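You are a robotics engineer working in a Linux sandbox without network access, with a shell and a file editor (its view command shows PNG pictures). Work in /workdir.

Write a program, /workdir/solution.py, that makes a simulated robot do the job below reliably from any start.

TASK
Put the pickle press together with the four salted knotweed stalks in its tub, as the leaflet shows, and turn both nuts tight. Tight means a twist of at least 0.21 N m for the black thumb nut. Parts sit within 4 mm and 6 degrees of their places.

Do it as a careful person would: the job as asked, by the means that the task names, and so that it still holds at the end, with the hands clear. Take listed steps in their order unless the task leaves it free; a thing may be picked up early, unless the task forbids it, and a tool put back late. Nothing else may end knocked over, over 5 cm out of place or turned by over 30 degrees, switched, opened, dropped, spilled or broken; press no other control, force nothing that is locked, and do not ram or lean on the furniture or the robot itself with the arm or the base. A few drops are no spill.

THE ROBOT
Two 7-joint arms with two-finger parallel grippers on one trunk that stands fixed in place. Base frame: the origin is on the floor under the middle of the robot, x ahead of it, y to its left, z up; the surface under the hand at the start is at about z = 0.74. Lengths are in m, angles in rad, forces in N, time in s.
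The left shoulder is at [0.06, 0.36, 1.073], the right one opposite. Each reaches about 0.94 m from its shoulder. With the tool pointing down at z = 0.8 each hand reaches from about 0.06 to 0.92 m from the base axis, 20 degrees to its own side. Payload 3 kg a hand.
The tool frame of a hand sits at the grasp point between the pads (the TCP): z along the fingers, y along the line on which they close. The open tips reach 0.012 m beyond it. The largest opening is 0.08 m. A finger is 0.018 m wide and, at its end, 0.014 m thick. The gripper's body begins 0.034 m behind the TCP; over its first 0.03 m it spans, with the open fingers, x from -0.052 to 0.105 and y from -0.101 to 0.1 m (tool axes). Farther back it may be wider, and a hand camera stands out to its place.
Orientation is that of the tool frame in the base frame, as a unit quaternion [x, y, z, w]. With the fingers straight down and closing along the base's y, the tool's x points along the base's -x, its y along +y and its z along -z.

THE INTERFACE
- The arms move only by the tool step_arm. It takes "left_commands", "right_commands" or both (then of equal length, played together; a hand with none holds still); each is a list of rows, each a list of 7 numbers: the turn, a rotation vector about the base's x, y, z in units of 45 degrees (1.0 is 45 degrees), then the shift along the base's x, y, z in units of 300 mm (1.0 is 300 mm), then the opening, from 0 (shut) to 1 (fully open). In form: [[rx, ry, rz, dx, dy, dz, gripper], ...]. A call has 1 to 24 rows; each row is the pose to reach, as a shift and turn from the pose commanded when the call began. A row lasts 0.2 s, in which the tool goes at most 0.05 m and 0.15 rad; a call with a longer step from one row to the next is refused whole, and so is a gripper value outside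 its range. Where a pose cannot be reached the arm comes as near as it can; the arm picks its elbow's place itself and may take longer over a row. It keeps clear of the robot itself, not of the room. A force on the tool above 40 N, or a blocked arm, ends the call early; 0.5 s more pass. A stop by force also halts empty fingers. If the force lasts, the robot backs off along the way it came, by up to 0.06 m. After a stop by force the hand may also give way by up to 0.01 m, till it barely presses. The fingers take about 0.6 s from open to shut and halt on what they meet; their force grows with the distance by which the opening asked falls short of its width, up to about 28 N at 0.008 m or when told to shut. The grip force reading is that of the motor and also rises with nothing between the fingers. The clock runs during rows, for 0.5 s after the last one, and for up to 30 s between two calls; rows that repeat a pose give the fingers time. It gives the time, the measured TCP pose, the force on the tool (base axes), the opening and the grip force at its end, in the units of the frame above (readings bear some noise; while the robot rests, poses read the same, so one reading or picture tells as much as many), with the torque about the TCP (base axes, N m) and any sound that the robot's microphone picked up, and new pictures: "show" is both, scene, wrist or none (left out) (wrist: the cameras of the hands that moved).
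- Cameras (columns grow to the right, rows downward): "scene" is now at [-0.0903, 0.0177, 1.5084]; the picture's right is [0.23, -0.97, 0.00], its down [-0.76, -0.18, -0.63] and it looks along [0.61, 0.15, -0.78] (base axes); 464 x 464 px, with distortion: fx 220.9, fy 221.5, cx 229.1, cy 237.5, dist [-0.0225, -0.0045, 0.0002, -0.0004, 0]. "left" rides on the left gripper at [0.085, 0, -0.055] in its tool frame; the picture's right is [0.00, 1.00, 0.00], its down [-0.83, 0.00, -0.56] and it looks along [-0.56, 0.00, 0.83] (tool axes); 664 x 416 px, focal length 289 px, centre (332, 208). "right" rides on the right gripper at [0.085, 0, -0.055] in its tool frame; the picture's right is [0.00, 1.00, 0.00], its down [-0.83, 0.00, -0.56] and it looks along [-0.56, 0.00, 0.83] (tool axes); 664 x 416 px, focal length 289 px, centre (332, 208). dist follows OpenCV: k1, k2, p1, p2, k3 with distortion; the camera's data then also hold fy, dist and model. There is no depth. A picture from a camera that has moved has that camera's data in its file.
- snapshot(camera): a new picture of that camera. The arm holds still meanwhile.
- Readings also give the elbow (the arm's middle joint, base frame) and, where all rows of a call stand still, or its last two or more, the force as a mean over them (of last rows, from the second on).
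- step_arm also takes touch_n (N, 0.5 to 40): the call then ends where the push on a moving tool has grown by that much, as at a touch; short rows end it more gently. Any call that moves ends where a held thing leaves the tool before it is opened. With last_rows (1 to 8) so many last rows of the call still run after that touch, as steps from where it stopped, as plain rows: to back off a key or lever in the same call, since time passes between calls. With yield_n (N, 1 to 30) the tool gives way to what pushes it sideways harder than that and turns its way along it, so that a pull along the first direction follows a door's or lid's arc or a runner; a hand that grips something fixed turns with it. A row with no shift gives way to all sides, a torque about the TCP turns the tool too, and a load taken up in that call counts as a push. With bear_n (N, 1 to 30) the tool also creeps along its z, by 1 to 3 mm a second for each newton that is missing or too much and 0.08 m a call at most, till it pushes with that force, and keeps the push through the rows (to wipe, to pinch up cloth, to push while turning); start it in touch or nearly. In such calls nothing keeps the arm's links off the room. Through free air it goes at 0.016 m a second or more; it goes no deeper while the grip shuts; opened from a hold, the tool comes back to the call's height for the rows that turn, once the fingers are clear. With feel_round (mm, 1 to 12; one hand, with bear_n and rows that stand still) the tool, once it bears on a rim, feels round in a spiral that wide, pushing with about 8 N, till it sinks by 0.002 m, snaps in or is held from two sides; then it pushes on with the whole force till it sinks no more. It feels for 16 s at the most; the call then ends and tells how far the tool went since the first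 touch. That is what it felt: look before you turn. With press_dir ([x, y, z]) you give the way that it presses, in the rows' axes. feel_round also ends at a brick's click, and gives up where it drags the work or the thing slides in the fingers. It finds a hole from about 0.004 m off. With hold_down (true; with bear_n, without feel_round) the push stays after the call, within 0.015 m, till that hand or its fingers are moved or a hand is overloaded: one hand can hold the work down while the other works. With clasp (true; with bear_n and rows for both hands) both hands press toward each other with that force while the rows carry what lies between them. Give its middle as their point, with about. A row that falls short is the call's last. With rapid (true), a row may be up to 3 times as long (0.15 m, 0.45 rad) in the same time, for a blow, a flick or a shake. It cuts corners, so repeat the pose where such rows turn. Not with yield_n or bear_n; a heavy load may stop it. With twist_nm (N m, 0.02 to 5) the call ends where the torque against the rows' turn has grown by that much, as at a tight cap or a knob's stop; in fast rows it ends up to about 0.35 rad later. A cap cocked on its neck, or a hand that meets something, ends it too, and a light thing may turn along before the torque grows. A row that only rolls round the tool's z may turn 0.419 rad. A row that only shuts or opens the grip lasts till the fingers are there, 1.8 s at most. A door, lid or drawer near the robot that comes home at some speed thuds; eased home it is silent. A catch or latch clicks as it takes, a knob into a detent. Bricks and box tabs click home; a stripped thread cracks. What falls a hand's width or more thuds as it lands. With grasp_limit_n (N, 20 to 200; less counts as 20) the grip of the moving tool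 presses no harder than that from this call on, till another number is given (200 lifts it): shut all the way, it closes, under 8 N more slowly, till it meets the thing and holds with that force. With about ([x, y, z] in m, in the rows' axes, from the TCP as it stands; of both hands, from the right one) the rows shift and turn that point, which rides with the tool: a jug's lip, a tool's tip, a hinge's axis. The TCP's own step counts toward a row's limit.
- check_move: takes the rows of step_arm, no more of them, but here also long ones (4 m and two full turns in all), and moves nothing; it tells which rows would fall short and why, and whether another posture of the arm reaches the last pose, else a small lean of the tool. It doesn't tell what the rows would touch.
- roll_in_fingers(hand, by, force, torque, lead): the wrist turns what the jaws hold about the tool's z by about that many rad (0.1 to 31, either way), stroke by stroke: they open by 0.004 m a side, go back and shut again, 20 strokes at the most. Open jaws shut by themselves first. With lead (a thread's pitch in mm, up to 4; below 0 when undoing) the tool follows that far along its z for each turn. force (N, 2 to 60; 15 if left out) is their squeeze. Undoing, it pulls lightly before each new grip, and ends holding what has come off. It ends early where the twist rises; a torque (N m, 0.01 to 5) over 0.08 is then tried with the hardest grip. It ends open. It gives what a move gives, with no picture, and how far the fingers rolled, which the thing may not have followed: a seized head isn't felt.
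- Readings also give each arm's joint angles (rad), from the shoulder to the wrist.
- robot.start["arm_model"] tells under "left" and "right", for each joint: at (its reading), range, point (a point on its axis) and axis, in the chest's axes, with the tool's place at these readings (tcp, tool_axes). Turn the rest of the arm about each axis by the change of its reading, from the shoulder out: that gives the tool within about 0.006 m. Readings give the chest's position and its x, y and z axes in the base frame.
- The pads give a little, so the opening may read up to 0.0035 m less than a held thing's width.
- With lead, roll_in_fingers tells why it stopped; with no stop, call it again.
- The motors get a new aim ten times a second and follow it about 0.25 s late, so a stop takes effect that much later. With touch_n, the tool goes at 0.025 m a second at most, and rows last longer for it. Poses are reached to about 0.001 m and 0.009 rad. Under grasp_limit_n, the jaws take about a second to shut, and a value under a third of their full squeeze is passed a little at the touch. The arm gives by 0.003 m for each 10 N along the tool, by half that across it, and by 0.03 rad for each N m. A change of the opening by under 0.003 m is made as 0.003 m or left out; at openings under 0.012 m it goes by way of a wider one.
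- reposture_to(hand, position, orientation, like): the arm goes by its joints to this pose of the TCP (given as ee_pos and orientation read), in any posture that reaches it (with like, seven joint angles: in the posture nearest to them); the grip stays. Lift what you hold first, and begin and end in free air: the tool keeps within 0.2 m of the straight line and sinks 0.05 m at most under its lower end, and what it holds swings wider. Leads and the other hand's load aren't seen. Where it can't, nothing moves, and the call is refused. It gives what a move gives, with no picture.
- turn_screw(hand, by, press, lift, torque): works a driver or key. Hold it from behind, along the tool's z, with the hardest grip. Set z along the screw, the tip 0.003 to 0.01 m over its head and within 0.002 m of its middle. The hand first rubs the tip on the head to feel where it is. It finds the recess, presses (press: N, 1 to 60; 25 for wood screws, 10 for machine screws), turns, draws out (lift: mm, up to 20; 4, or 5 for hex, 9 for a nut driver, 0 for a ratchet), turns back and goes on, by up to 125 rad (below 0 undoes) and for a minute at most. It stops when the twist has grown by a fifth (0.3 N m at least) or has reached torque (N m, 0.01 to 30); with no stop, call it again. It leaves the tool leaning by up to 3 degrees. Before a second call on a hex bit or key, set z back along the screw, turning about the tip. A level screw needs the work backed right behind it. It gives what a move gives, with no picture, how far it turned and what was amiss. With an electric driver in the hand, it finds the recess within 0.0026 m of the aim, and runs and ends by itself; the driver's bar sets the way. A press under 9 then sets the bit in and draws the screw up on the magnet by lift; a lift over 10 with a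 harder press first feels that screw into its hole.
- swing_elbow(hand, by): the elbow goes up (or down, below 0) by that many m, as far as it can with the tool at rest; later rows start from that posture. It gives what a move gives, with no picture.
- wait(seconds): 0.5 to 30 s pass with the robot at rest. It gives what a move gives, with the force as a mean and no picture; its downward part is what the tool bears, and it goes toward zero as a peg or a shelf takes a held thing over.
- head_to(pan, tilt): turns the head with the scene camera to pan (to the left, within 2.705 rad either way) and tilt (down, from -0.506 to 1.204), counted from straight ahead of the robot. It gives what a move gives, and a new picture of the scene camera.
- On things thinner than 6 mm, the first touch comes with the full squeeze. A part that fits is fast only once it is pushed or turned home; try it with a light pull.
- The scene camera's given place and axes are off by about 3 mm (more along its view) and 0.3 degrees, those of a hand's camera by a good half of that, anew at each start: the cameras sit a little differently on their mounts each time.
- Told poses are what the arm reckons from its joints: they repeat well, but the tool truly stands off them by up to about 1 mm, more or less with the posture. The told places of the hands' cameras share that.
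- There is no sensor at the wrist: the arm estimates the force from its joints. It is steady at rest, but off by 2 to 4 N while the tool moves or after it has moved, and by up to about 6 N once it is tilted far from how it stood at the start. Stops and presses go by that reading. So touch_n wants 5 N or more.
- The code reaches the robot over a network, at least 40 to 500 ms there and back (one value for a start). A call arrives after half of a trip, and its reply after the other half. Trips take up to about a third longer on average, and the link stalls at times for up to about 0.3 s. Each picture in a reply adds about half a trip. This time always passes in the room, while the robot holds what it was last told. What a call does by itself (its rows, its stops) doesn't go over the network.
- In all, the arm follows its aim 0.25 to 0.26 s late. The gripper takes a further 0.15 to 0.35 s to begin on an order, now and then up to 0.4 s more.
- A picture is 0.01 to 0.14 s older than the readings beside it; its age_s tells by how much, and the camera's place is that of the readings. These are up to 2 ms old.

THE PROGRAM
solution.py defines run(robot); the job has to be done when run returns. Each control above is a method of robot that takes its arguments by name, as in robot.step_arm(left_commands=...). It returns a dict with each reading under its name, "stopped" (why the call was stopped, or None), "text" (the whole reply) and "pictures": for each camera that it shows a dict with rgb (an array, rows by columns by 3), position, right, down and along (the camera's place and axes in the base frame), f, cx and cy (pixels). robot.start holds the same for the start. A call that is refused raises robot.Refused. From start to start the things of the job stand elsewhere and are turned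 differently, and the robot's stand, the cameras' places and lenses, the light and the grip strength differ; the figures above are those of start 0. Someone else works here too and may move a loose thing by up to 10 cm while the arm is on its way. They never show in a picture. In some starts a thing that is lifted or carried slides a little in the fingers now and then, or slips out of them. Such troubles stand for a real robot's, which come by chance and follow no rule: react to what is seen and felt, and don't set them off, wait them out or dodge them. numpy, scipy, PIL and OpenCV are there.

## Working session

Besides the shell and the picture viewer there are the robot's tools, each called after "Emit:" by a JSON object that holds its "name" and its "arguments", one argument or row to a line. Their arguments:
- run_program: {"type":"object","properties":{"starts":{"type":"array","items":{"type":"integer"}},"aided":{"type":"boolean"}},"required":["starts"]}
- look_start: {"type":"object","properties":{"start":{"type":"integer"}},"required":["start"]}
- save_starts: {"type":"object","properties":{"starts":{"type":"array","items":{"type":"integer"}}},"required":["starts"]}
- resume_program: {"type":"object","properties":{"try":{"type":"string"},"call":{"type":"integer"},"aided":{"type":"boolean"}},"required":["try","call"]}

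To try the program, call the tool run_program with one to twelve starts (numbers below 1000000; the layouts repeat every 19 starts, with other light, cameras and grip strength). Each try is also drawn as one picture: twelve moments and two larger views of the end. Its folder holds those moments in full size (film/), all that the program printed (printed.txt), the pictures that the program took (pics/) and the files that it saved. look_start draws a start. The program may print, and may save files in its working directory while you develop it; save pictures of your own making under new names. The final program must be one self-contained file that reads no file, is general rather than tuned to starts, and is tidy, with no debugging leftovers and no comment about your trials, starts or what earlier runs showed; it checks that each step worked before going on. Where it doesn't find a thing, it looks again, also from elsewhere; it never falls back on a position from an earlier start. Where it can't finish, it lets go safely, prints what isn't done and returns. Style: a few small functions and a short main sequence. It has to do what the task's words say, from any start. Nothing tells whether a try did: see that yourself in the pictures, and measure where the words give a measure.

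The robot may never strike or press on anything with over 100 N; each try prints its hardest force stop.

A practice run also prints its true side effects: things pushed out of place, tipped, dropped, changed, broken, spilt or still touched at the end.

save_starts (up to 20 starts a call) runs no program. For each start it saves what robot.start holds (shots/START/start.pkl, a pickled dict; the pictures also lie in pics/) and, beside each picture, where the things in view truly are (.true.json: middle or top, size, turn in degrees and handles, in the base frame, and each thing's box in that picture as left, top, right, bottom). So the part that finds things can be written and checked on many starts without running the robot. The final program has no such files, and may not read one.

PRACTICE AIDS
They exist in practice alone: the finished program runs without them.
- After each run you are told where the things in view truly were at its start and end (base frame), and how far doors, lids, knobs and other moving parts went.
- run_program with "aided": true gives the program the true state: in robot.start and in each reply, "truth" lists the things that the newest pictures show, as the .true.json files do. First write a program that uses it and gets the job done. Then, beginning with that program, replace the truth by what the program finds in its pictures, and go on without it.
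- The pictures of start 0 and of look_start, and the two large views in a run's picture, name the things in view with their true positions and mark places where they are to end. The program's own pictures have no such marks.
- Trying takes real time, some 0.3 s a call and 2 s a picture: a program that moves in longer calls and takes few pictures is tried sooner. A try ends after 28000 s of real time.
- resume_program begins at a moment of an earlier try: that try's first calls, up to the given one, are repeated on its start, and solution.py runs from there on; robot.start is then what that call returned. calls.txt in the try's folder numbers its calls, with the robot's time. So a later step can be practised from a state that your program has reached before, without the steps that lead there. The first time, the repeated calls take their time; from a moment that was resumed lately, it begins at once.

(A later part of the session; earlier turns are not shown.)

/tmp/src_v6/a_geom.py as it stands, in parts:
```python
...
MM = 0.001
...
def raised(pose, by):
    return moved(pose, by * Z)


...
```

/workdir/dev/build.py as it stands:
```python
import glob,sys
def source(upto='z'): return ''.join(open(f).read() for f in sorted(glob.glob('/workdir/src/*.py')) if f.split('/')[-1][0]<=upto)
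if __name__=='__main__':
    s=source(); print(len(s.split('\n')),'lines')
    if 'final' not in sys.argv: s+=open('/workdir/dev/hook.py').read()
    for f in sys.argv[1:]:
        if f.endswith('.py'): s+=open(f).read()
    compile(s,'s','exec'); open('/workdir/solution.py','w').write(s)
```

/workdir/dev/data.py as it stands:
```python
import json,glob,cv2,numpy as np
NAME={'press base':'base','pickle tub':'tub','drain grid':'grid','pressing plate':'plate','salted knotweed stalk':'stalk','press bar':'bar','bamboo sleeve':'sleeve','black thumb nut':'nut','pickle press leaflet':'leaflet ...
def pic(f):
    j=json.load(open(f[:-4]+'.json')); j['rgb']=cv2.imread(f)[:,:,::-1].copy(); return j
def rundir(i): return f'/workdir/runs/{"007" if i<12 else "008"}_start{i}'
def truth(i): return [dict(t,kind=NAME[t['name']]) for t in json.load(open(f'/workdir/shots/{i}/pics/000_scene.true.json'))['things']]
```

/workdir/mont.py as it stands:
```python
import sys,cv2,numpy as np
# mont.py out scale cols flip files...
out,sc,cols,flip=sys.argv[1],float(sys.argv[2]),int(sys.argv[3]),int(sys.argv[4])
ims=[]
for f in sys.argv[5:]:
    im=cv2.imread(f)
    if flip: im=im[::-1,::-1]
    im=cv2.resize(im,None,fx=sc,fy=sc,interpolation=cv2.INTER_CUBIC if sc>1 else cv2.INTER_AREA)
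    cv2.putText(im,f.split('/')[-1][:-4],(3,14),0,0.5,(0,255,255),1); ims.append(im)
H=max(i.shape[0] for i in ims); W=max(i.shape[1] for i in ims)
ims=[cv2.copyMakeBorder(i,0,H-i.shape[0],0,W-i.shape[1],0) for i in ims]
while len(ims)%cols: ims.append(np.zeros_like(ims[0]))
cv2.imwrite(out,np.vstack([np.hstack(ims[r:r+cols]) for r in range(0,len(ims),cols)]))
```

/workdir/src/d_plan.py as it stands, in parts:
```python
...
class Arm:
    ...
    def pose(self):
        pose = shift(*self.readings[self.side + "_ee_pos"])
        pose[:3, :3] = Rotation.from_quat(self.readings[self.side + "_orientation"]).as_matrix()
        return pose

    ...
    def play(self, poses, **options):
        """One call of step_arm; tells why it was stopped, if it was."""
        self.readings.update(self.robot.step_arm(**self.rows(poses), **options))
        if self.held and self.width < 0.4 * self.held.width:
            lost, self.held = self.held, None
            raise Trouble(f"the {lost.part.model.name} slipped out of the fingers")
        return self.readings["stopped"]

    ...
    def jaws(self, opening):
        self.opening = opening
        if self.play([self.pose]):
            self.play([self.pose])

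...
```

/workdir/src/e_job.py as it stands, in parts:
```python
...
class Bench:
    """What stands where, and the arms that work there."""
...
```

Emit:
{"name": "resume_program", "arguments": {
  "try": "036_start80",
  "call": 263
}}

```text
start 80: the program ran to its end; ended at 417 s after 18 calls; force stops 1, the hardest at 40 N; side effects: pp nut0 is still touched; picture: runs/037_start80/film.png
truly, at the start (base frame, m): press base middle [0.371, -0.043, 0.798], turned 53.0 degrees; pickle tub middle [0.425, 0.341, 0.771], turned 105.0 degrees; drain grid middle [0.279, 0.318, 0.758], turned 110.0 degrees; pressing plate middle [0.315, 0.178, 0.767], turned -87.0 degrees; salted knotweed stalk middle [0.556, 0.305, 0.748], turned -148.0 degrees; salted knotweed stalk middle [0.422, 0.183, 0.757], turned -87.0 degrees; salted knotweed stalk middle [0.45, 0.185, 0.757], turned -87.0 degrees; salted knotweed stalk middle [0.538, -0.062, 0.748], turned -117.0 degrees; press bar middle [0.365, -0.294, 0.757], turned -170.0 degrees; bamboo sleeve middle [0.473, -0.36, 0.771], turned -104.0 degrees; bamboo sleeve middle [0.42, -0.23, 0.78], turned -90.0 degrees; black thumb nut middle [0.355, -0.23, 0.757], turned 90.0 degrees; black thumb nut middle [0.24, -0.213, 0.748], turned 13.0 degrees; pickle press leaflet middle [0.707, -0.07, 0.873], turned -98.0 degrees; fittings board middle [0.385, -0.26, 0.753], turned -90.0 degrees; pickling board middle [0.377, 0.256, 0.749], turned -87.0 degrees
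truly, at the end (base frame, m): press base middle [0.37, -0.047, 0.798], turned 54.0 degrees; pickle tub middle [0.369, -0.046, 0.782], turned 54.0 degrees; drain grid middle [0.369, -0.047, 0.773], turned 54.0 degrees; pressing plate middle [0.37, -0.047, 0.803], turned -126.0 degrees; salted knotweed stalk middle [0.393, -0.017, 0.776], turned 144.0 degrees; salted knotweed stalk middle [0.347, -0.078, 0.776], turned 144.0 degrees; press bar middle [0.37, -0.047, 0.829], turned -126.0 degrees; bamboo sleeve middle [0.419, 0.02, 0.791], turned -101.0 degrees; bamboo sleeve middle [0.321, -0.113, 0.791], turned -126.0 degrees; black thumb nut middle [0.321, -0.111, 0.867], turned 83.0 degrees; black thumb nut middle [0.24, -0.213, 0.748], turned 13.0 degrees; fittings board middle [0.385, -0.26, 0.753], turned -90.0 degrees; pickle press leaflet middle [0.707, -0.07, 0.873], turned -98.0 degrees; pickling board middle [0.377, 0.256, 0.749], turned -87.0 degrees
4 stopped in row 4 (right hand): the force on the tool passed its limit at 40 N (the readings are from after the stop); th 0.8631 [-3.7, 0.5, -0.7] 0.0281
  up  0.8779 [-2.0, 1.1, 1.4] 0.0281
12 stopped in row 5 (right hand): the force on the tool changed by as much as was asked; the commanded pose now lies on the 0.8738 [-1.7, 0.3, 1.6] 0.0281
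  up  0.8774 [-1.3, 0.2, -0.4] 0.0281
1 stopped in row 1 (right hand): the force on the tool changed by as much as was asked; the commanded pose now lies on the 0.8738 [-1.6, 1.0, 1.6] 0.0281
  up  0.8777 [-1.1, 0.2, 0.2] 0.0281
4 stopped in row 3 (right hand): the force on the tool changed by as much as was asked; the commanded pose now lies on the 0.8737 [-0.8, 0.9, 1.9] 0.0281
  up  0.8782 [-2.4, -0.3, 1.3] 0.0281
12 stopped in row 5 (right hand): the force on the tool changed by as much as was asked; the commanded pose now lies on the 0.8738 [-1.3, -0.6, 2.8] 0.0281
  up  0.8779 [-1.1, 0.6, 0.0] 0.0281
1 stopped in row 1 (right hand): the force on the tool changed by as much as was asked; the commanded pose now lies on the 0.8735 [-1.8, -0.6, -0.3] 0.0281
  up  0.8772 [-1.3, -1.1, 1.0] 0.0281
4 stopped in row 3 (right hand): the force on the tool changed by as much as was asked; the commanded pose now lies on the 0.8739 [-3.0, -0.4, 1.0] 0.0281
  up  0.8778 [-1.7, -1.6, -0.6] 0.0281
12 stopped in row 5 (right hand): the force on the tool changed by as much as was asked; the commanded pose now lies on the 0.8738 [-0.9, -0.1, 1.5] 0.0281
  up  0.8777 [-2.8, 0.2, 0.0] 0.0281
1 stopped in row 1 (right hand): the force on the tool changed by as much as was asked; the commanded pose now lies on the 0.8732 [-3.4, -1.1, 1.3] 0.0281
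  up  0.8766 [-2.0, 0.3, 2.0] 0.0281
```

```bash
cd /workdir && cat > /tmp/x.py <<'EOF'

def run(robot):
    b=Bench(robot); arm=b.arms[1]; arm.opening=0; top=arm.pose
    n=11
    poses=[raised(top,-16.5*MM*(k+1)/n) for k in range(n)]
    s=arm.play(poses,touch_n=8); print(n,(s or '')[:120],top[2,3],arm.pose[2,3],arm.readings['right_wrist_force'],arm.width)
    arm.jaws(46*MM)
EOF
python3 dev/build.py final /tmp/x.py
```

```text
1714 lines
```

Emit:
{"name": "resume_program", "arguments": {
  "try": "036_start80",
  "call": 263
}}

```text
start 80: the program ran to its end; ended at 395 s after 2 calls; force stops 1, the hardest at 40 N; side effects: none; picture: runs/038_start80/film.png
truly, at the start (base frame, m): press base middle [0.371, -0.043, 0.798], turned 53.0 degrees; pickle tub middle [0.425, 0.341, 0.771], turned 105.0 degrees; drain grid middle [0.279, 0.318, 0.758], turned 110.0 degrees; pressing plate middle [0.315, 0.178, 0.767], turned -87.0 degrees; salted knotweed stalk middle [0.556, 0.305, 0.748], turned -148.0 degrees; salted knotweed stalk middle [0.422, 0.183, 0.757], turned -87.0 degrees; salted knotweed stalk middle [0.45, 0.185, 0.757], turned -87.0 degrees; salted knotweed stalk middle [0.538, -0.062, 0.748], turned -117.0 degrees; press bar middle [0.365, -0.294, 0.757], turned -170.0 degrees; bamboo sleeve middle [0.473, -0.36, 0.771], turned -104.0 degrees; bamboo sleeve middle [0.42, -0.23, 0.78], turned -90.0 degrees; black thumb nut middle [0.355, -0.23, 0.757], turned 90.0 degrees; black thumb nut middle [0.24, -0.213, 0.748], turned 13.0 degrees; pickle press leaflet middle [0.707, -0.07, 0.873], turned -98.0 degrees; fittings board middle [0.385, -0.26, 0.753], turned -90.0 degrees; pickling board middle [0.377, 0.256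, 0.749], turned -87.0 degrees
truly, at the end (base frame, m): press base middle [0.371, -0.046, 0.798], turned 53.0 degrees; pickle tub middle [0.371, -0.046, 0.782], turned 54.0 degrees; drain grid middle [0.371, -0.046, 0.773], turned 54.0 degrees; pressing plate middle [0.372, -0.046, 0.803], turned -127.0 degrees; salted knotweed stalk middle [0.348, -0.078, 0.776], turned 143.0 degrees; press bar middle [0.371, -0.047, 0.829], turned -127.0 degrees; bamboo sleeve middle [0.42, 0.021, 0.791], turned -102.0 degrees; bamboo sleeve middle [0.321, -0.112, 0.791], turned -126.0 degrees; black thumb nut middle [0.322, -0.113, 0.853], turned 83.0 degrees; black thumb nut middle [0.24, -0.213, 0.748], turned 13.0 degrees; fittings board middle [0.385, -0.26, 0.753], turned -90.0 degrees; pickle press leaflet middle [0.707, -0.07, 0.873], turned -98.0 degrees; pickling board middle [0.377, 0.256, 0.749], turned -87.0 degrees
11 stopped in row 11 (right hand): the force on the tool passed its limit at 40 N (the readings are from after the stop); t 0.8778 0.863 [-2.6, -1.8, 0.8] 0.0281
```

```bash
cd /workdir && python3 dev/build.py final && cp solution.py /tmp/final_v7.py && cp -r src /tmp/src_v7 && tail -3 solution.py
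```

```text
1714 lines
            stand_clear(bench)
    with suppress(Trouble, robot.Refused):
        bench.withdraw()
```

Emit:
{"name": "run_program", "arguments": {
  "starts": [94,95,97,100,105,106,107,108,109,110,111,112],
  "aided": false
}}

```text
start 94: the program ran to its end; ended at 806 s after 564 calls; force stops 0; side effects: none; picture: runs/039_start94/film.png
truly, at the start (base frame, m): press base middle [0.535, -0.055, 0.798], turned -92.0 degrees; pickle tub middle [0.691, 0.316, 0.769], turned 155.0 degrees; drain grid middle [0.475, 0.398, 0.757], turned 172.0 degrees; pressing plate middle [0.454, 0.175, 0.767], turned 12.0 degrees; salted knotweed stalk middle [0.549, 0.164, 0.757], turned -91.0 degrees; salted knotweed stalk middle [0.577, 0.164, 0.757], turned -91.0 degrees; salted knotweed stalk middle [0.717, 0.169, 0.749], turned -75.0 degrees; salted knotweed stalk middle [0.688, 0.122, 0.749], turned -91.0 degrees; press bar middle [0.541, -0.286, 0.757], turned 3.0 degrees; bamboo sleeve middle [0.651, -0.118, 0.771], turned -68.0 degrees; bamboo sleeve middle [0.573, -0.219, 0.78], turned -87.0 degrees; black thumb nut middle [0.494, -0.22, 0.757], turned 78.0 degrees; black thumb nut middle [0.422, -0.019, 0.748], turned 155.0 degrees; pickling board middle [0.537, 0.239, 0.749], turned -91.0 degrees; fittings board middle [0.539, -0.251, 0.753], turned -87.0 degrees; pickle press leaflet middle [0.839, -0.057, 0.873], turned -91.0 degrees
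truly, at the end (base frame, m): press base middle [0.533, -0.056, 0.798], turned -92.0 degrees; pickle tub middle [0.533, -0.056, 0.782], turned 88.0 degrees; drain grid middle [0.533, -0.055, 0.773], turned 88.0 degrees; pressing plate middle [0.532, -0.056, 0.803], turned -92.0 degrees; salted knotweed stalk middle [0.531, -0.094, 0.776], turned 178.0 degrees; press bar middle [0.533, -0.056, 0.829], turned 88.0 degrees; bamboo sleeve middle [0.536, 0.026, 0.791], turned -69.0 degrees; bamboo sleeve middle [0.53, -0.138, 0.791], turned -90.0 degrees; black thumb nut middle [0.53, -0.139, 0.846], turned 21.0 degrees; black thumb nut middle [0.536, 0.027, 0.846], turned -153.0 degrees; fittings board middle [0.539, -0.251, 0.753], turned -87.0 degrees
The press is put together and both nuts are tight.

start 95: the program ran to its end; ended at 671 s after 525 calls; force stops 0; side effects: none; picture: runs/039_start95/film.png
truly, at the start (base frame, m): press base middle [0.461, -0.003, 0.798], turned -5.0 degrees; pickle tub middle [0.489, 0.353, 0.771], turned -88.0 degrees; drain grid middle [0.359, 0.35, 0.758], turned -88.0 degrees; pressing plate middle [0.346, 0.18, 0.767], turned 163.0 degrees; salted knotweed stalk middle [0.442, 0.202, 0.757], turned -88.0 degrees; salted knotweed stalk middle [0.47, 0.203, 0.757], turned -88.0 degrees; salted knotweed stalk middle [0.537, 0.135, 0.757], turned -147.0 degrees; salted knotweed stalk middle [0.6, 0.258, 0.748], turned 93.0 degrees; press bar middle [0.465, -0.259, 0.757], turned -5.0 degrees; bamboo sleeve middle [0.511, -0.113, 0.75], turned 10.0 degrees; bamboo sleeve middle [0.456, -0.171, 0.78], turned -70.0 degrees; black thumb nut middle [0.405, -0.18, 0.757], turned 90.0 degrees;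 black thumb nut middle [0.291, -0.042, 0.748], turned -18.0 degrees; pickling board middle [0.427, 0.277, 0.749], turned -88.0 degrees; fittings board middle [0.435, -0.21, 0.753], turned -90.0 degrees; pickle press leaflet middle [0.721, -0.014, 0.873], turned -86.0 degrees
truly, at the end (base frame, m): press base middle [0.462, -0.004, 0.798], turned -6.0 degrees; pickle tub middle [0.461, -0.003, 0.782], turned -6.0 degrees; drain grid middle [0.461, -0.004, 0.773], turned 174.0 degrees; pressing plate middle [0.462, -0.003, 0.803], turned 174.0 degrees; salted knotweed stalk middle [0.423, 0.0, 0.776], turned -96.0 degrees; salted knotweed stalk middle [0.447, -0.003, 0.776], turned -96.0 degrees; salted knotweed stalk middle [0.5, -0.007, 0.776], turned -96.0 degrees; salted knotweed stalk middle [0.475, -0.004, 0.776], turned 84.0 degrees; press bar middle [0.462, -0.005, 0.829], turned -6.0 degrees; bamboo sleeve middle [0.38, 0.005, 0.791], turned -89.0 degrees; bamboo sleeve middle [0.545, -0.013, 0.791], turned -46.0 degrees; black thumb nut middle [0.545, -0.013, 0.846], turned 48.0 degrees; black thumb nut middle [0.38, 0.004, 0.846], turned -66.0 degrees; fittings board middle [0.435, -0.21, 0.753], turned -90.0 degrees; pickling board middle [0.427, 0.277, 0.749], turned -88.0 degrees
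Taking stock again: the stalk does not seem to sit in its place.
The press is put together and both nuts are tight.

start 97: the program ran to its end; ended at 920 s after 564 calls; force stops 0; side effects: none; picture: runs/039_start97/film.png
truly, at the start (base frame, m): press base middle [0.401, 0.011, 0.798], turned -84.0 degrees; pickle tub middle [0.441, 0.382, 0.771], turned -91.0 degrees; drain grid middle [0.298, 0.423, 0.758], turned 51.0 degrees; pressing plate middle [0.306, 0.252, 0.767], turned 83.0 degrees; salted knotweed stalk middle [0.52, 0.023, 0.748], turned 108.0 degrees; salted knotweed stalk middle [0.53, 0.161, 0.748], turned 93.0 degrees; salted knotweed stalk middle [0.444, 0.232, 0.757], turned -91.0 degrees; salted knotweed stalk middle [0.555, 0.288, 0.748], turned -89.0 degrees; press bar middle [0.399, -0.251, 0.757], turned 6.0 degrees; bamboo sleeve middle [0.386, -0.342, 0.771], turned -164.0 degrees; bamboo sleeve middle [0.405, -0.196, 0.78], turned -141.0 degrees; black thumb nut middle [0.344, -0.183, 0.757], turned -61.0 degrees; black thumb nut middle [0.253, -0.169, 0.752], turned 155.0 degrees; pickle press leaflet middle [0.693, -0.003, 0.873], turned -81.0 degrees; pickling board middle [0.375, 0.308, 0.749], turned -91.0 degrees; fittings board middle [0.396, -0.216, 0.753], turned -84.0 degrees
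truly, at the end (base frame, m): press base middle [0.403, 0.008, 0.798], turned -84.0 degrees; pickle tub middle [0.403, 0.006, 0.782], turned -84.0 degrees; drain grid middle [0.404, 0.005, 0.773], turned 95.0 degrees; pressing plate middle [0.403, 0.007, 0.803], turned 95.0 degrees; press bar middle [0.403, 0.007, 0.829], turned 96.0 degrees; bamboo sleeve middle [0.412, -0.076, 0.791], turned -152.0 degrees; bamboo sleeve middle [0.394, 0.089, 0.791], turned -165.0 degrees; black thumb nut middle [0.411, -0.075, 0.846], turned -146.0 degrees; black thumb nut middle [0.394, 0.09, 0.846], turned 158.0 degrees; fittings board middle [0.396, -0.216, 0.753], turned -84.0 degrees; pickling board middle [0.375, 0.308, 0.749], turned -91.0 degrees
Taking stock again: the grid is not where it was.
Taking stock again: the grid slipped out of the fingers.
The press is put together and both nuts are tight.

start 100: the program ran to its end; ended at 760 s after 574 calls; force stops 0; side effects: none; picture: runs/039_start100/film.png
truly, at the start (base frame, m): press base middle [0.4, -0.006, 0.798], turned -89.0 degrees; pickle tub middle [0.441, 0.379, 0.771], turned -90.0 degrees; drain grid middle [0.296, 0.473, 0.757], turned 109.0 degrees; pressing plate middle [0.285, 0.231, 0.767], turned 139.0 degrees; salted knotweed stalk middle [0.39, 0.229, 0.757], turned -90.0 degrees; salted knotweed stalk middle [0.482, 0.109, 0.748], turned 174.0 degrees; salted knotweed stalk middle [0.446, 0.229, 0.757], turned -90.0 degrees; salted knotweed stalk middle [0.555, 0.27, 0.748], turned -133.0 degrees; press bar middle [0.385, -0.245, 0.757], turned 0.0 degrees; bamboo sleeve middle [0.542, -0.069, 0.771], turned 26.0 degrees; bamboo sleeve middle [0.42, -0.18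, 0.78], turned -90.0 degrees; black thumb nut middle [0.355, -0.18, 0.757], turned 90.0 degrees; black thumb nut middle [0.282, -0.072, 0.748], turned 100.0 degrees; pickle press leaflet middle [0.677, -0.042, 0.873], turned -90.0 degrees; pickling board middle [0.377, 0.304, 0.749], turned -90.0 degrees; fittings board middle [0.385, -0.21, 0.753], turned -90.0 degrees
truly, at the end (base frame, m): press base middle [0.404, -0.007, 0.798], turned -91.0 degrees; pickle tub middle [0.404, -0.008, 0.782], turned -91.0 degrees; drain grid middle [0.405, -0.007, 0.773], turned -91.0 degrees; pressing plate middle [0.405, -0.007, 0.803], turned 89.0 degrees; press bar middle [0.404, -0.008, 0.829], turned 89.0 degrees; bamboo sleeve middle [0.403, -0.09, 0.791], turned 68.0 degrees; bamboo sleeve middle [0.406, 0.075, 0.791], turned -90.0 degrees; black thumb nut middle [0.402, -0.09, 0.846], turned 27.0 degrees; black thumb nut middle [0.406, 0.076, 0.846], turned 29.0 degrees; fittings board middle [0.385, -0.21, 0.753], turned -90.0 degrees; pickling board middle [0.377, 0.304, 0.749], turned -90.0 degrees
Taking stock again: the nut slipped out of the fingers.
The press is put together and both nuts are tight.

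start 105: the program ran to its end; ended at 965 s after 607 calls; force stops 0; side effects: none; picture: runs/039_start105/film.png
truly, at the start (base frame, m): press base middle [0.363, -0.098, 0.798], turned -170.0 degrees; pickle tub middle [0.537, 0.242, 0.768], turned -172.0 degrees; drain grid middle [0.336, 0.378, 0.756], turned 165.0 degrees; pressing plate middle [0.29, 0.164, 0.767], turned 119.0 degrees; salted knotweed stalk middle [0.491, -0.208, 0.748], turned -1.0 degrees; salted knotweed stalk middle [0.414, 0.127, 0.757], turned -91.0 degrees; salted knotweed stalk middle [0.548, 0.031, 0.748], turned -75.0 degrees; salted knotweed stalk middle [0.373, 0.003, 0.748], turned 144.0 degrees; press bar middle [0.389, -0.341, 0.757], turned -4.0 degrees; bamboo sleeve middle [0.552, -0.359, 0.75], turned -92.0 degrees; bamboo sleeve middle [0.428, -0.279, 0.78], turned -94.0 degrees; black thumb nut middle [0.363, -0.274, 0.757], turned 86.0 degrees; black thumb nut middle [0.314, -0.286, 0.757], turned 106.0 degrees; fittings board middle [0.391, -0.306, 0.753], turned -94.0 degrees; pickling board middle [0.373, 0.203, 0.749], turned -91.0 degrees; pickle press leaflet middle [0.713, -0.101, 0.873], turned -94.0 degrees
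truly, at the end (base frame, m): press base middle [0.362, -0.097, 0.798], turned -172.0 degrees; pickle tub middle [0.361, -0.097, 0.782], turned -172.0 degrees; drain grid middle [0.361, -0.097, 0.773], turned 8.0 degrees; pressing plate middle [0.361, -0.096, 0.803], turned 8.0 degrees; salted knotweed stalk middle [0.374, -0.095, 0.776], turned -81.0 degrees; salted knotweed stalk middle [0.398, -0.092, 0.776], turned -82.0 degrees; salted knotweed stalk middle [0.348, -0.1, 0.776], turned -82.0 degrees; salted knotweed stalk middle [0.321, -0.103, 0.776], turned 98.0 degrees; press bar middle [0.362, -0.096, 0.829], turned 8.0 degrees; bamboo sleeve middle [0.279, -0.108, 0.791], turned -101.0 degrees; bamboo sleeve middle [0.443, -0.085, 0.791], turned -85.0 degrees; black thumb nut middle [0.444, -0.086, 0.846], turned 60.0 degrees; black thumb nut middle [0.279, -0.108, 0.846], turned 133.0 degrees; fittings board middle [0.391, -0.306, 0.753], turned -94.0 degrees
The press is put together and both nuts are tight.

start 106: the program ran to its end; ended at 745 s after 491 calls; force stops 0; side effects: none; picture: runs/039_start106/film.png
truly, at the start (base frame, m): press base middle [0.557, -0.009, 0.798], turned 178.0 degrees; pickle tub middle [0.649, 0.394, 0.771], turned -114.0 degrees; drain grid middle [0.466, 0.373, 0.758], turned 22.0 degrees; pressing plate middle [0.474, 0.169, 0.767], turned -115.0 degrees; salted knotweed stalk middle [0.576, 0.234, 0.757], turned -87.0 degrees; salted knotweed stalk middle [0.604, 0.235, 0.757], turned -87.0 degrees; salted knotweed stalk middle [0.681, 0.254, 0.757], turned -134.0 degrees; salted knotweed stalk middle [0.677, 0.136, 0.753], turned 71.0 degrees; press bar middle [0.533, -0.235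, 0.757], turned 3.0 degrees; bamboo sleeve middle [0.647, -0.165, 0.78], turned 170.0 degrees; bamboo sleeve middle [0.565, -0.168, 0.78], turned -87.0 degrees; black thumb nut middle [0.515, -0.176, 0.757], turned -91.0 degrees; black thumb nut middle [0.464, -0.172, 0.757], turned 40.0 degrees; fittings board middle [0.531, -0.2, 0.753], turned -87.0 degrees; pickling board middle [0.559, 0.308, 0.749], turned -87.0 degrees; pickle press leaflet middle [0.842, 0.011, 0.873], turned -95.0 degrees
truly, at the end (base frame, m): press base middle [0.556, -0.008, 0.798], turned 176.0 degrees; pickle tub middle [0.554, -0.008, 0.782], turned -4.0 degrees; drain grid middle [0.553, -0.009, 0.773], turned -4.0 degrees; pressing plate middle [0.555, -0.008, 0.803], turned -4.0 degrees; salted knotweed stalk middle [0.514, -0.007, 0.776], turned -94.0 degrees; salted knotweed stalk middle [0.54, -0.008, 0.776], turned -94.0 degrees; salted knotweed stalk middle [0.566, -0.009, 0.776], turned -94.0 degrees; salted knotweed stalk middle [0.591, -0.011, 0.776], turned 86.0 degrees; press bar middle [0.555, -0.008, 0.829], turned -4.0 degrees; bamboo sleeve middle [0.638, -0.014, 0.791], turned 170.0 degrees; bamboo sleeve middle [0.472, -0.003, 0.791], turned -60.0 degrees; black thumb nut middle [0.473, -0.002, 0.846], turned -131.0 degrees; black thumb nut middle [0.638, -0.014, 0.846], turned -3.0 degrees; fittings board middle [0.531, -0.2, 0.753], turned -87.0 degrees; pickling board middle [0.559, 0.309, 0.749], turned -87.0 degrees
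Taking stock again: the stalk does not seem to sit in its place.
The press is put together and both nuts are tight.

start 107: the program ran to its end; ended at 834 s after 537 calls; force stops 0; side effects: none; picture: runs/039_start107/film.png
truly, at the start (base frame, m): press base middle [0.404, 0.002, 0.798], turned -89.0 degrees; pickle tub middle [0.471, 0.36, 0.771], turned 99.0 degrees; drain grid middle [0.319, 0.33, 0.758], turned -33.0 degrees; pressing plate middle [0.313, 0.201, 0.767], turned 0.0 degrees; salted knotweed stalk middle [0.398, 0.21, 0.757], turned -90.0 degrees; salted knotweed stalk middle [0.553, 0.092, 0.748], turned -92.0 degrees; salted knotweed stalk middle [0.454, 0.21, 0.757], turned -90.0 degrees; salted knotweed stalk middle [0.608, 0.203, 0.749], turned 72.0 degrees; press bar middle [0.381, -0.251, 0.757], turned 6.0 degrees; bamboo sleeve middle [0.491, -0.362, 0.771], turned 128.0 degrees; bamboo sleeve middle [0.409, -0.182, 0.78], turned -84.0 degrees; black thumb nut middle [0.333, -0.171, 0.757], turned -40.0 degrees; black thumb nut middle [0.273, -0.089, 0.748], turned -102.0 degrees; pickling board middle [0.385, 0.285, 0.749], turned -90.0 degrees; fittings board middle [0.377, -0.216, 0.753], turned -84.0 degrees; pickle press leaflet middle [0.715, -0.021, 0.873], turned -88.0 degrees
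truly, at the end (base frame, m): press base middle [0.404, 0.0, 0.798], turned -95.0 degrees; pickle tub middle [0.405, 0.0, 0.782], turned 85.0 degrees; drain grid middle [0.406, 0.0, 0.773], turned -95.0 degrees; pressing plate middle [0.404, 0.001, 0.803], turned 85.0 degrees; salted knotweed stalk middle [0.4, -0.038, 0.776], turned -5.0 degrees; press bar middle [0.404, 0.0, 0.829], turned 85.0 degrees; bamboo sleeve middle [0.398, -0.082, 0.791], turned 122.0 degrees; bamboo sleeve middle [0.411, 0.083, 0.791], turned -61.0 degrees; black thumb nut middle [0.397, -0.082, 0.846], turned -41.0 degrees; black thumb nut middle [0.41, 0.083, 0.846], turned -103.0 degrees; fittings board middle [0.377, -0.216, 0.753], turned -84.0 degrees; pickling board middle [0.385, 0.285, 0.749], turned -90.0 degrees
Taking stock again: the plate is not where it was.
The press is put together and both nuts are tight.

start 108: the program ran to its end; ended at 929 s after 545 calls; force stops 0; side effects: none; picture: runs/039_start108/film.png
truly, at the start (base frame, m): press base middle [0.391, -0.057, 0.798], turned -95.0 degrees; pickle tub middle [0.607, 0.34, 0.762], turned 118.0 degrees; drain grid middle [0.303, 0.345, 0.758], turned -66.0 degrees; pressing plate middle [0.298, 0.181, 0.767], turned -167.0 degrees; salted knotweed stalk middle [0.398, 0.16, 0.757], turned -90.0 degrees; salted knotweed stalk middle [0.426, 0.16, 0.757], turned -90.0 degrees; salted knotweed stalk middle [0.454, 0.16, 0.757], turned -90.0 degrees; salted knotweed stalk middle [0.552, 0.182, 0.748], turned -109.0 degrees; press bar middle [0.385, -0.295, 0.757], turned 0.0 degrees; bamboo sleeve middle [0.497, -0.112, 0.771], turned -61.0 degrees; bamboo sleeve middle [0.42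, -0.23, 0.78], turned -90.0 degrees; black thumb nut middle [0.354, -0.211, 0.757], turned 135.0 degrees; black thumb nut middle [0.265, -0.135, 0.748], turned -173.0 degrees; pickle press leaflet middle [0.718, -0.074, 0.873], turned -97.0 degrees; pickling board middle [0.385, 0.235, 0.749], turned -90.0 degrees; fittings board middle [0.385, -0.26, 0.753], turned -90.0 degrees
truly, at the end (base frame, m): press base middle [0.392, -0.061, 0.798], turned -97.0 degrees; pickle tub middle [0.393, -0.062, 0.782], turned 83.0 degrees; drain grid middle [0.392, -0.062, 0.773], turned 82.0 degrees; pressing plate middle [0.393, -0.062, 0.803], turned -98.0 degrees; salted knotweed stalk middle [0.386, -0.101, 0.776], turned 172.0 degrees; press bar middle [0.392, -0.061, 0.829], turned 83.0 degrees; bamboo sleeve middle [0.402, 0.021, 0.791], turned -74.0 degrees; bamboo sleeve middle [0.381, -0.143, 0.791], turned -99.0 degrees; black thumb nut middle [0.403, 0.021, 0.846], turned 144.0 degrees; black thumb nut middle [0.381, -0.143, 0.846], turned 139.0 degrees; fittings board middle [0.385, -0.26, 0.753], turned -90.0 degrees
The press is put together and both nuts are tight.

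start 109: the program ran to its end; ended at 740 s after 551 calls; force stops 0; side effects: none; picture: runs/039_start109/film.png
truly, at the start (base frame, m): press base middle [0.546, -0.102, 0.798], turned -98.0 degrees; pickle tub middle [0.783, 0.281, 0.762], turned 132.0 degrees; drain grid middle [0.51, 0.328, 0.758], turned 114.0 degrees; pressing plate middle [0.452, 0.12, 0.767], turned -33.0 degrees; salted knotweed stalk middle [0.548, 0.11, 0.757], turned -90.0 degrees; salted knotweed stalk middle [0.576, 0.11, 0.757], turned -90.0 degrees; salted knotweed stalk middle [0.717, 0.102, 0.749], turned -125.0 degrees; salted knotweed stalk middle [0.673, -0.018, 0.748], turned -46.0 degrees; press bar middle [0.539, -0.357, 0.757], turned 7.0 degrees; bamboo sleeve middle [0.693, -0.277, 0.75], turned -83.0 degrees; bamboo sleeve middle [0.567, -0.288, 0.78], turned -83.0 degrees; black thumb nut middle [0.502, -0.295, 0.757], turned 97.0 degrees; black thumb nut middle [0.409, -0.035, 0.748], turned 10.0 degrees; pickling board middle [0.535, 0.185, 0.749], turned -90.0 degrees; fittings board middle [0.535, -0.322, 0.753], turned -83.0 degrees; pickle press leaflet middle [0.826, -0.108, 0.873], turned -89.0 degrees
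truly, at the end (base frame, m): press base middle [0.545, -0.099, 0.798], turned -101.0 degrees; pickle tub middle [0.545, -0.098, 0.782], turned 79.0 degrees; drain grid middle [0.544, -0.097, 0.773], turned -101.0 degrees; pressing plate middle [0.545, -0.097, 0.803], turned -101.0 degrees; salted knotweed stalk middle [0.537, -0.136, 0.776], turned -11.0 degrees; press bar middle [0.545, -0.099, 0.829], turned 78.0 degrees; bamboo sleeve middle [0.56, -0.018, 0.791], turned 90.0 degrees; bamboo sleeve middle [0.529, -0.18, 0.791], turned -64.0 degrees; black thumb nut middle [0.529, -0.18, 0.846], turned 15.0 degrees; black thumb nut middle [0.561, -0.017, 0.846], turned 15.0 degrees; fittings board middle [0.535, -0.322, 0.753], turned -83.0 degrees
The press is put together and both nuts are tight.

start 110: the program ran to its end; ended at 702 s after 504 calls; force stops 0; side effects: none; picture: runs/039_start110/film.png
truly, at the start (base frame, m): press base middle [0.372, -0.114, 0.798], turned 171.0 degrees; pickle tub middle [0.53, 0.292, 0.77], turned -82.0 degrees; drain grid middle [0.391, 0.33, 0.758], turned -179.0 degrees; pressing plate middle [0.303, 0.176, 0.767], turned 14.0 degrees; salted knotweed stalk middle [0.43, 0.131, 0.757], turned -80.0 degrees; salted knotweed stalk middle [0.458, 0.136, 0.757], turned -80.0 degrees; salted knotweed stalk middle [0.486, 0.141, 0.757], turned -80.0 degrees; salted knotweed stalk middle [0.513, 0.146, 0.757], turned -80.0 degrees; press bar middle [0.385, -0.345, 0.757], turned 0.0 degrees; bamboo sleeve middle [0.535, -0.129, 0.771], turned -153.0 degrees; bamboo sleeve middle [0.396, -0.295, 0.78], turned -40.0 degrees; black thumb nut middle [0.336, -0.273, 0.757], turned 0.0 degrees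; black thumb nut middle [0.345, -0.437, 0.748], turned -50.0 degrees; fittings board middle [0.385, -0.31, 0.753], turned -90.0 degrees; pickling board middle [0.404, 0.203, 0.749], turned -80.0 degrees; pickle press leaflet middle [0.685, -0.143, 0.873], turned -91.0 degrees
truly, at the end (base frame, m): press base middle [0.372, -0.111, 0.798], turned 169.0 degrees; pickle tub middle [0.371, -0.11, 0.782], turned -11.0 degrees; drain grid middle [0.371, -0.111, 0.773], turned 169.0 degrees; pressing plate middle [0.372, -0.109, 0.803], turned -11.0 degrees; salted knotweed stalk middle [0.332, -0.103, 0.776], turned -101.0 degrees; salted knotweed stalk middle [0.358, -0.108, 0.776], turned -101.0 degrees; salted knotweed stalk middle [0.383, -0.112, 0.776], turned -101.0 degrees; salted knotweed stalk middle [0.41, -0.118, 0.776], turned -101.0 degrees; press bar middle [0.373, -0.111, 0.829], turned -11.0 degrees; bamboo sleeve middle [0.291, -0.094, 0.791], turned -165.0 degrees; bamboo sleeve middle [0.454, -0.127, 0.791], turned -50.0 degrees; black thumb nut middle [0.291, -0.095, 0.846], turned -14.0 degrees; black thumb nut middle [0.454, -0.127, 0.846], turned -76.0 degrees; fittings board middle [0.385, -0.31, 0.753], turned -90.0 degrees; pickle press leaflet middle [0.685, -0.143, 0.873], turned -91.0 degrees
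Taking stock again: the tub is not where it was.
The press is put together and both nuts are tight.

start 111: the program ran to its end; ended at 773 s after 540 calls; force stops 0; side effects: none; picture: runs/039_start111/film.png
truly, at the start (base frame, m): press base middle [0.45, -0.111, 0.798], turned -83.0 degrees; pickle tub middle [0.499, 0.26, 0.771], turned -90.0 degrees; drain grid middle [0.369, 0.26, 0.758], turned -90.0 degrees; pressing plate middle [0.356, 0.08, 0.767], turned 9.0 degrees; salted knotweed stalk middle [0.448, 0.11, 0.757], turned -90.0 degrees; salted knotweed stalk middle [0.587, 0.065, 0.748], turned -110.0 degrees; salted knotweed stalk middle [0.613, 0.214, 0.748], turned 146.0 degrees; salted knotweed stalk middle [0.592, -0.161, 0.748], turned -76.0 degrees; press bar middle [0.429, -0.352, 0.757], turned -179.0 degrees; bamboo sleeve middle [0.594, -0.24, 0.771], turned 151.0 degrees; bamboo sleeve middle [0.467, -0.278, 0.78], turned -89.0 degrees; black thumb nut middle [0.405, -0.299, 0.757], turned 63.0 degrees; black thumb nut middle [0.333, -0.154, 0.748], turned 48.0 degrees; fittings board middle [0.433, -0.308, 0.753], turned -89.0 degrees; pickle press leaflet middle [0.754, -0.125, 0.873], turned -82.0 degrees; pickling board middle [0.435, 0.185, 0.749], turned -90.0 degrees
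truly, at the end (base frame, m): press base middle [0.449, -0.113, 0.798], turned -88.0 degrees; pickle tub middle [0.449, -0.114, 0.782], turned -88.0 degrees; drain grid middle [0.449, -0.114, 0.773], turned 92.0 degrees; pressing plate middle [0.449, -0.114, 0.803], turned -88.0 degrees; salted knotweed stalk middle [0.448, -0.075, 0.776], turned 2.0 degrees; salted knotweed stalk middle [0.449, -0.1, 0.776], turned -178.0 degrees; salted knotweed stalk middle [0.449, -0.126, 0.776], turned -178.0 degrees; salted knotweed stalk middle [0.451, -0.152, 0.776], turned 2.0 degrees; press bar middle [0.449, -0.113, 0.829], turned -88.0 degrees; bamboo sleeve middle [0.447, -0.031, 0.791], turned 151.0 degrees; bamboo sleeve middle [0.451, -0.196, 0.791], turned -86.0 degrees; black thumb nut middle [0.451, -0.196, 0.846], turned 26.0 degrees; black thumb nut middle [0.446, -0.03, 0.846], turned 24.0 degrees; fittings board middle [0.433, -0.308, 0.753], turned -89.0 degrees
The press is put together and both nuts are tight.

start 112: the program ran to its end; ended at 681 s after 505 calls; force stops 0; side effects: none; picture: runs/039_start112/film.png
truly, at the start (base frame, m): press base middle [0.462, -0.116, 0.798], turned -90.0 degrees; pickle tub middle [0.505, 0.296, 0.771], turned 180.0 degrees; drain grid middle [0.344, 0.284, 0.758], turned -138.0 degrees; pressing plate middle [0.353, 0.116, 0.767], turned 75.0 degrees; salted knotweed stalk middle [0.567, -0.039, 0.748], turned -65.0 degrees; salted knotweed stalk middle [0.476, 0.11, 0.757], turned -90.0 degrees; salted knotweed stalk middle [0.57, 0.152, 0.756], turned -172.0 degrees; salted knotweed stalk middle [0.604, 0.206, 0.748], turned 34.0 degrees; press bar middle [0.435, -0.345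, 0.757], turned 0.0 degrees; bamboo sleeve middle [0.585, -0.118, 0.771], turned 29.0 degrees; bamboo sleeve middle [0.47, -0.28, 0.78], turned -90.0 degrees; black thumb nut middle [0.423, -0.289, 0.757], turned -85.0 degrees; black thumb nut middle [0.33, -0.158, 0.748], turned -85.0 degrees; fittings board middle [0.435, -0.31, 0.753], turned -90.0 degrees; pickling board middle [0.435, 0.185, 0.749], turned -90.0 degrees; pickle press leaflet middle [0.757, -0.102, 0.873], turned -98.0 degrees
truly, at the end (base frame, m): press base middle [0.461, -0.117, 0.798], turned -94.0 degrees; pickle tub middle [0.461, -0.117, 0.782], turned 87.0 degrees; drain grid middle [0.46, -0.117, 0.773], turned 87.0 degrees; pressing plate middle [0.461, -0.116, 0.803], turned 86.0 degrees; press bar middle [0.46, -0.116, 0.829], turned 86.0 degrees; bamboo sleeve middle [0.455, -0.2, 0.791], turned 17.0 degrees; bamboo sleeve middle [0.466, -0.034, 0.791], turned -116.0 degrees; black thumb nut middle [0.455, -0.2, 0.846], turned -162.0 degrees; black thumb nut middle [0.466, -0.034, 0.846], turned -99.0 degrees; fittings board middle [0.435, -0.31, 0.753], turned -90.0 degrees
The press is put together and both nuts are tight.
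```

```bash
cd /workdir && cmp solution.py /tmp/final_v7.py && cat dev/t_off.py dev/final.py; python3 dev/mont.py /tmp/m39.png 039_start94:.533:-.056 039_start95:.462:-.004 039_start97:.403:.008 039_start100:.404:-.007 039_start105:.362:-.097 039_start106:.556:-.008 039_start107:.404:0 039_start108:.392:-.061 039_start109:.545:-.099 039_start110:.372:-.111 039_start111:.449:-.113 039_start112:.461:-.117
```

```text
import sys; sys.path[:0]=['dev']
from final import *
A=[];G=[];T=[];names=[]
for d in sorted(sum([glob.glob(a) for a in sys.argv[1:]],[])):
    if 'tight.' not in open(d+'/printed.txt').read(): continue
    R=pickle.load(open(d+'/recs.pkl','rb')); acc={}
    for r in R[-12:]:
        for k,v in (offsets(r['truth'] or []) or {}).items(): acc.setdefault(k,[]).append(v)
    o={k:np.mean(v,0) for k,v in acc.items()}
    if ('grid',0) not in o or ('tub',0) not in o: continue
    for x in (-39,-13,13,39):
        if ('stalk',x) in o: A.append(o['stalk',x]); G.append(o['grid',0]); T.append(o['tub',0]); names.append(d[5:])
A,G,T=map(np.array,(A,G,T))
for n,v in (('tub-base',T),('grid-tub',G-T),('grid-base',G),('stalk-grid',A-G),('stalk-base',A),('stalk half',A-G*(0,.5))):
    h=np.hypot(*v.T); print(n,'rms',np.sqrt((v**2).mean(0)).round(2),'max',np.abs(v).max(0).round(1),'norm top',np.sort(h)[::-1][:6].round(1),len(v))
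print(np.corrcoef(np.c_[T,G-T,A-G].T).round(2))
import sys,pickle,glob,numpy as np
sys.path[:0]=['dev']
from data import NAME
np.set_printoptions(suppress=True,linewidth=220)
def offsets(truth):
    B=[t for t in truth if NAME.get(t['name'])=='base']
    if not B: return None
    b=B[0]; a=np.radians(b['yaw']); R=np.array([[np.cos(a),np.sin(a)],[-np.sin(a),np.cos(a)]]); out={}
    for t in truth:
        n=NAME.get(t['name'])
        if n in('tub','grid','plate','stalk','sleeve','bar','nut'):
            p=R@(np.array(t['centre'][:2])-b['centre'][:2])*1e3
            xs={'stalk':(-39,-13,13,39),'sleeve':(-83,83),'nut':(-83,83)}.get(n,(0,))
            x=min(xs,key=lambda x:abs(x-p[0])); d=p-(x,0)
            if np.hypot(*d)<15: out[(n,x)]=d
    return out
if __name__=='__main__':
  for d in sys.argv[1:]:
    R=pickle.load(open(d+'/recs.pkl','rb')); acc={}
    for r in R[-9:]:
        for k,v in (offsets(r['truth'] or []) or {}).items(): acc.setdefault(k,[]).append(v)
    o={k:np.mean(v,0) for k,v in acc.items()}
    f=lambda k:'%4.1f,%4.1f'%tuple(o[k]) if k in o else '    -    '
    print(d[-11:],'tub',f(('tub',0)),'grid',f(('grid',0)),'plate',f(('plate',0)),'stalks',' | '.join(f(('stalk',x)) for x in (-39,-13,13,39)),' max %.1f'%max(np.hypot(*v) for v in o.values()))
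```

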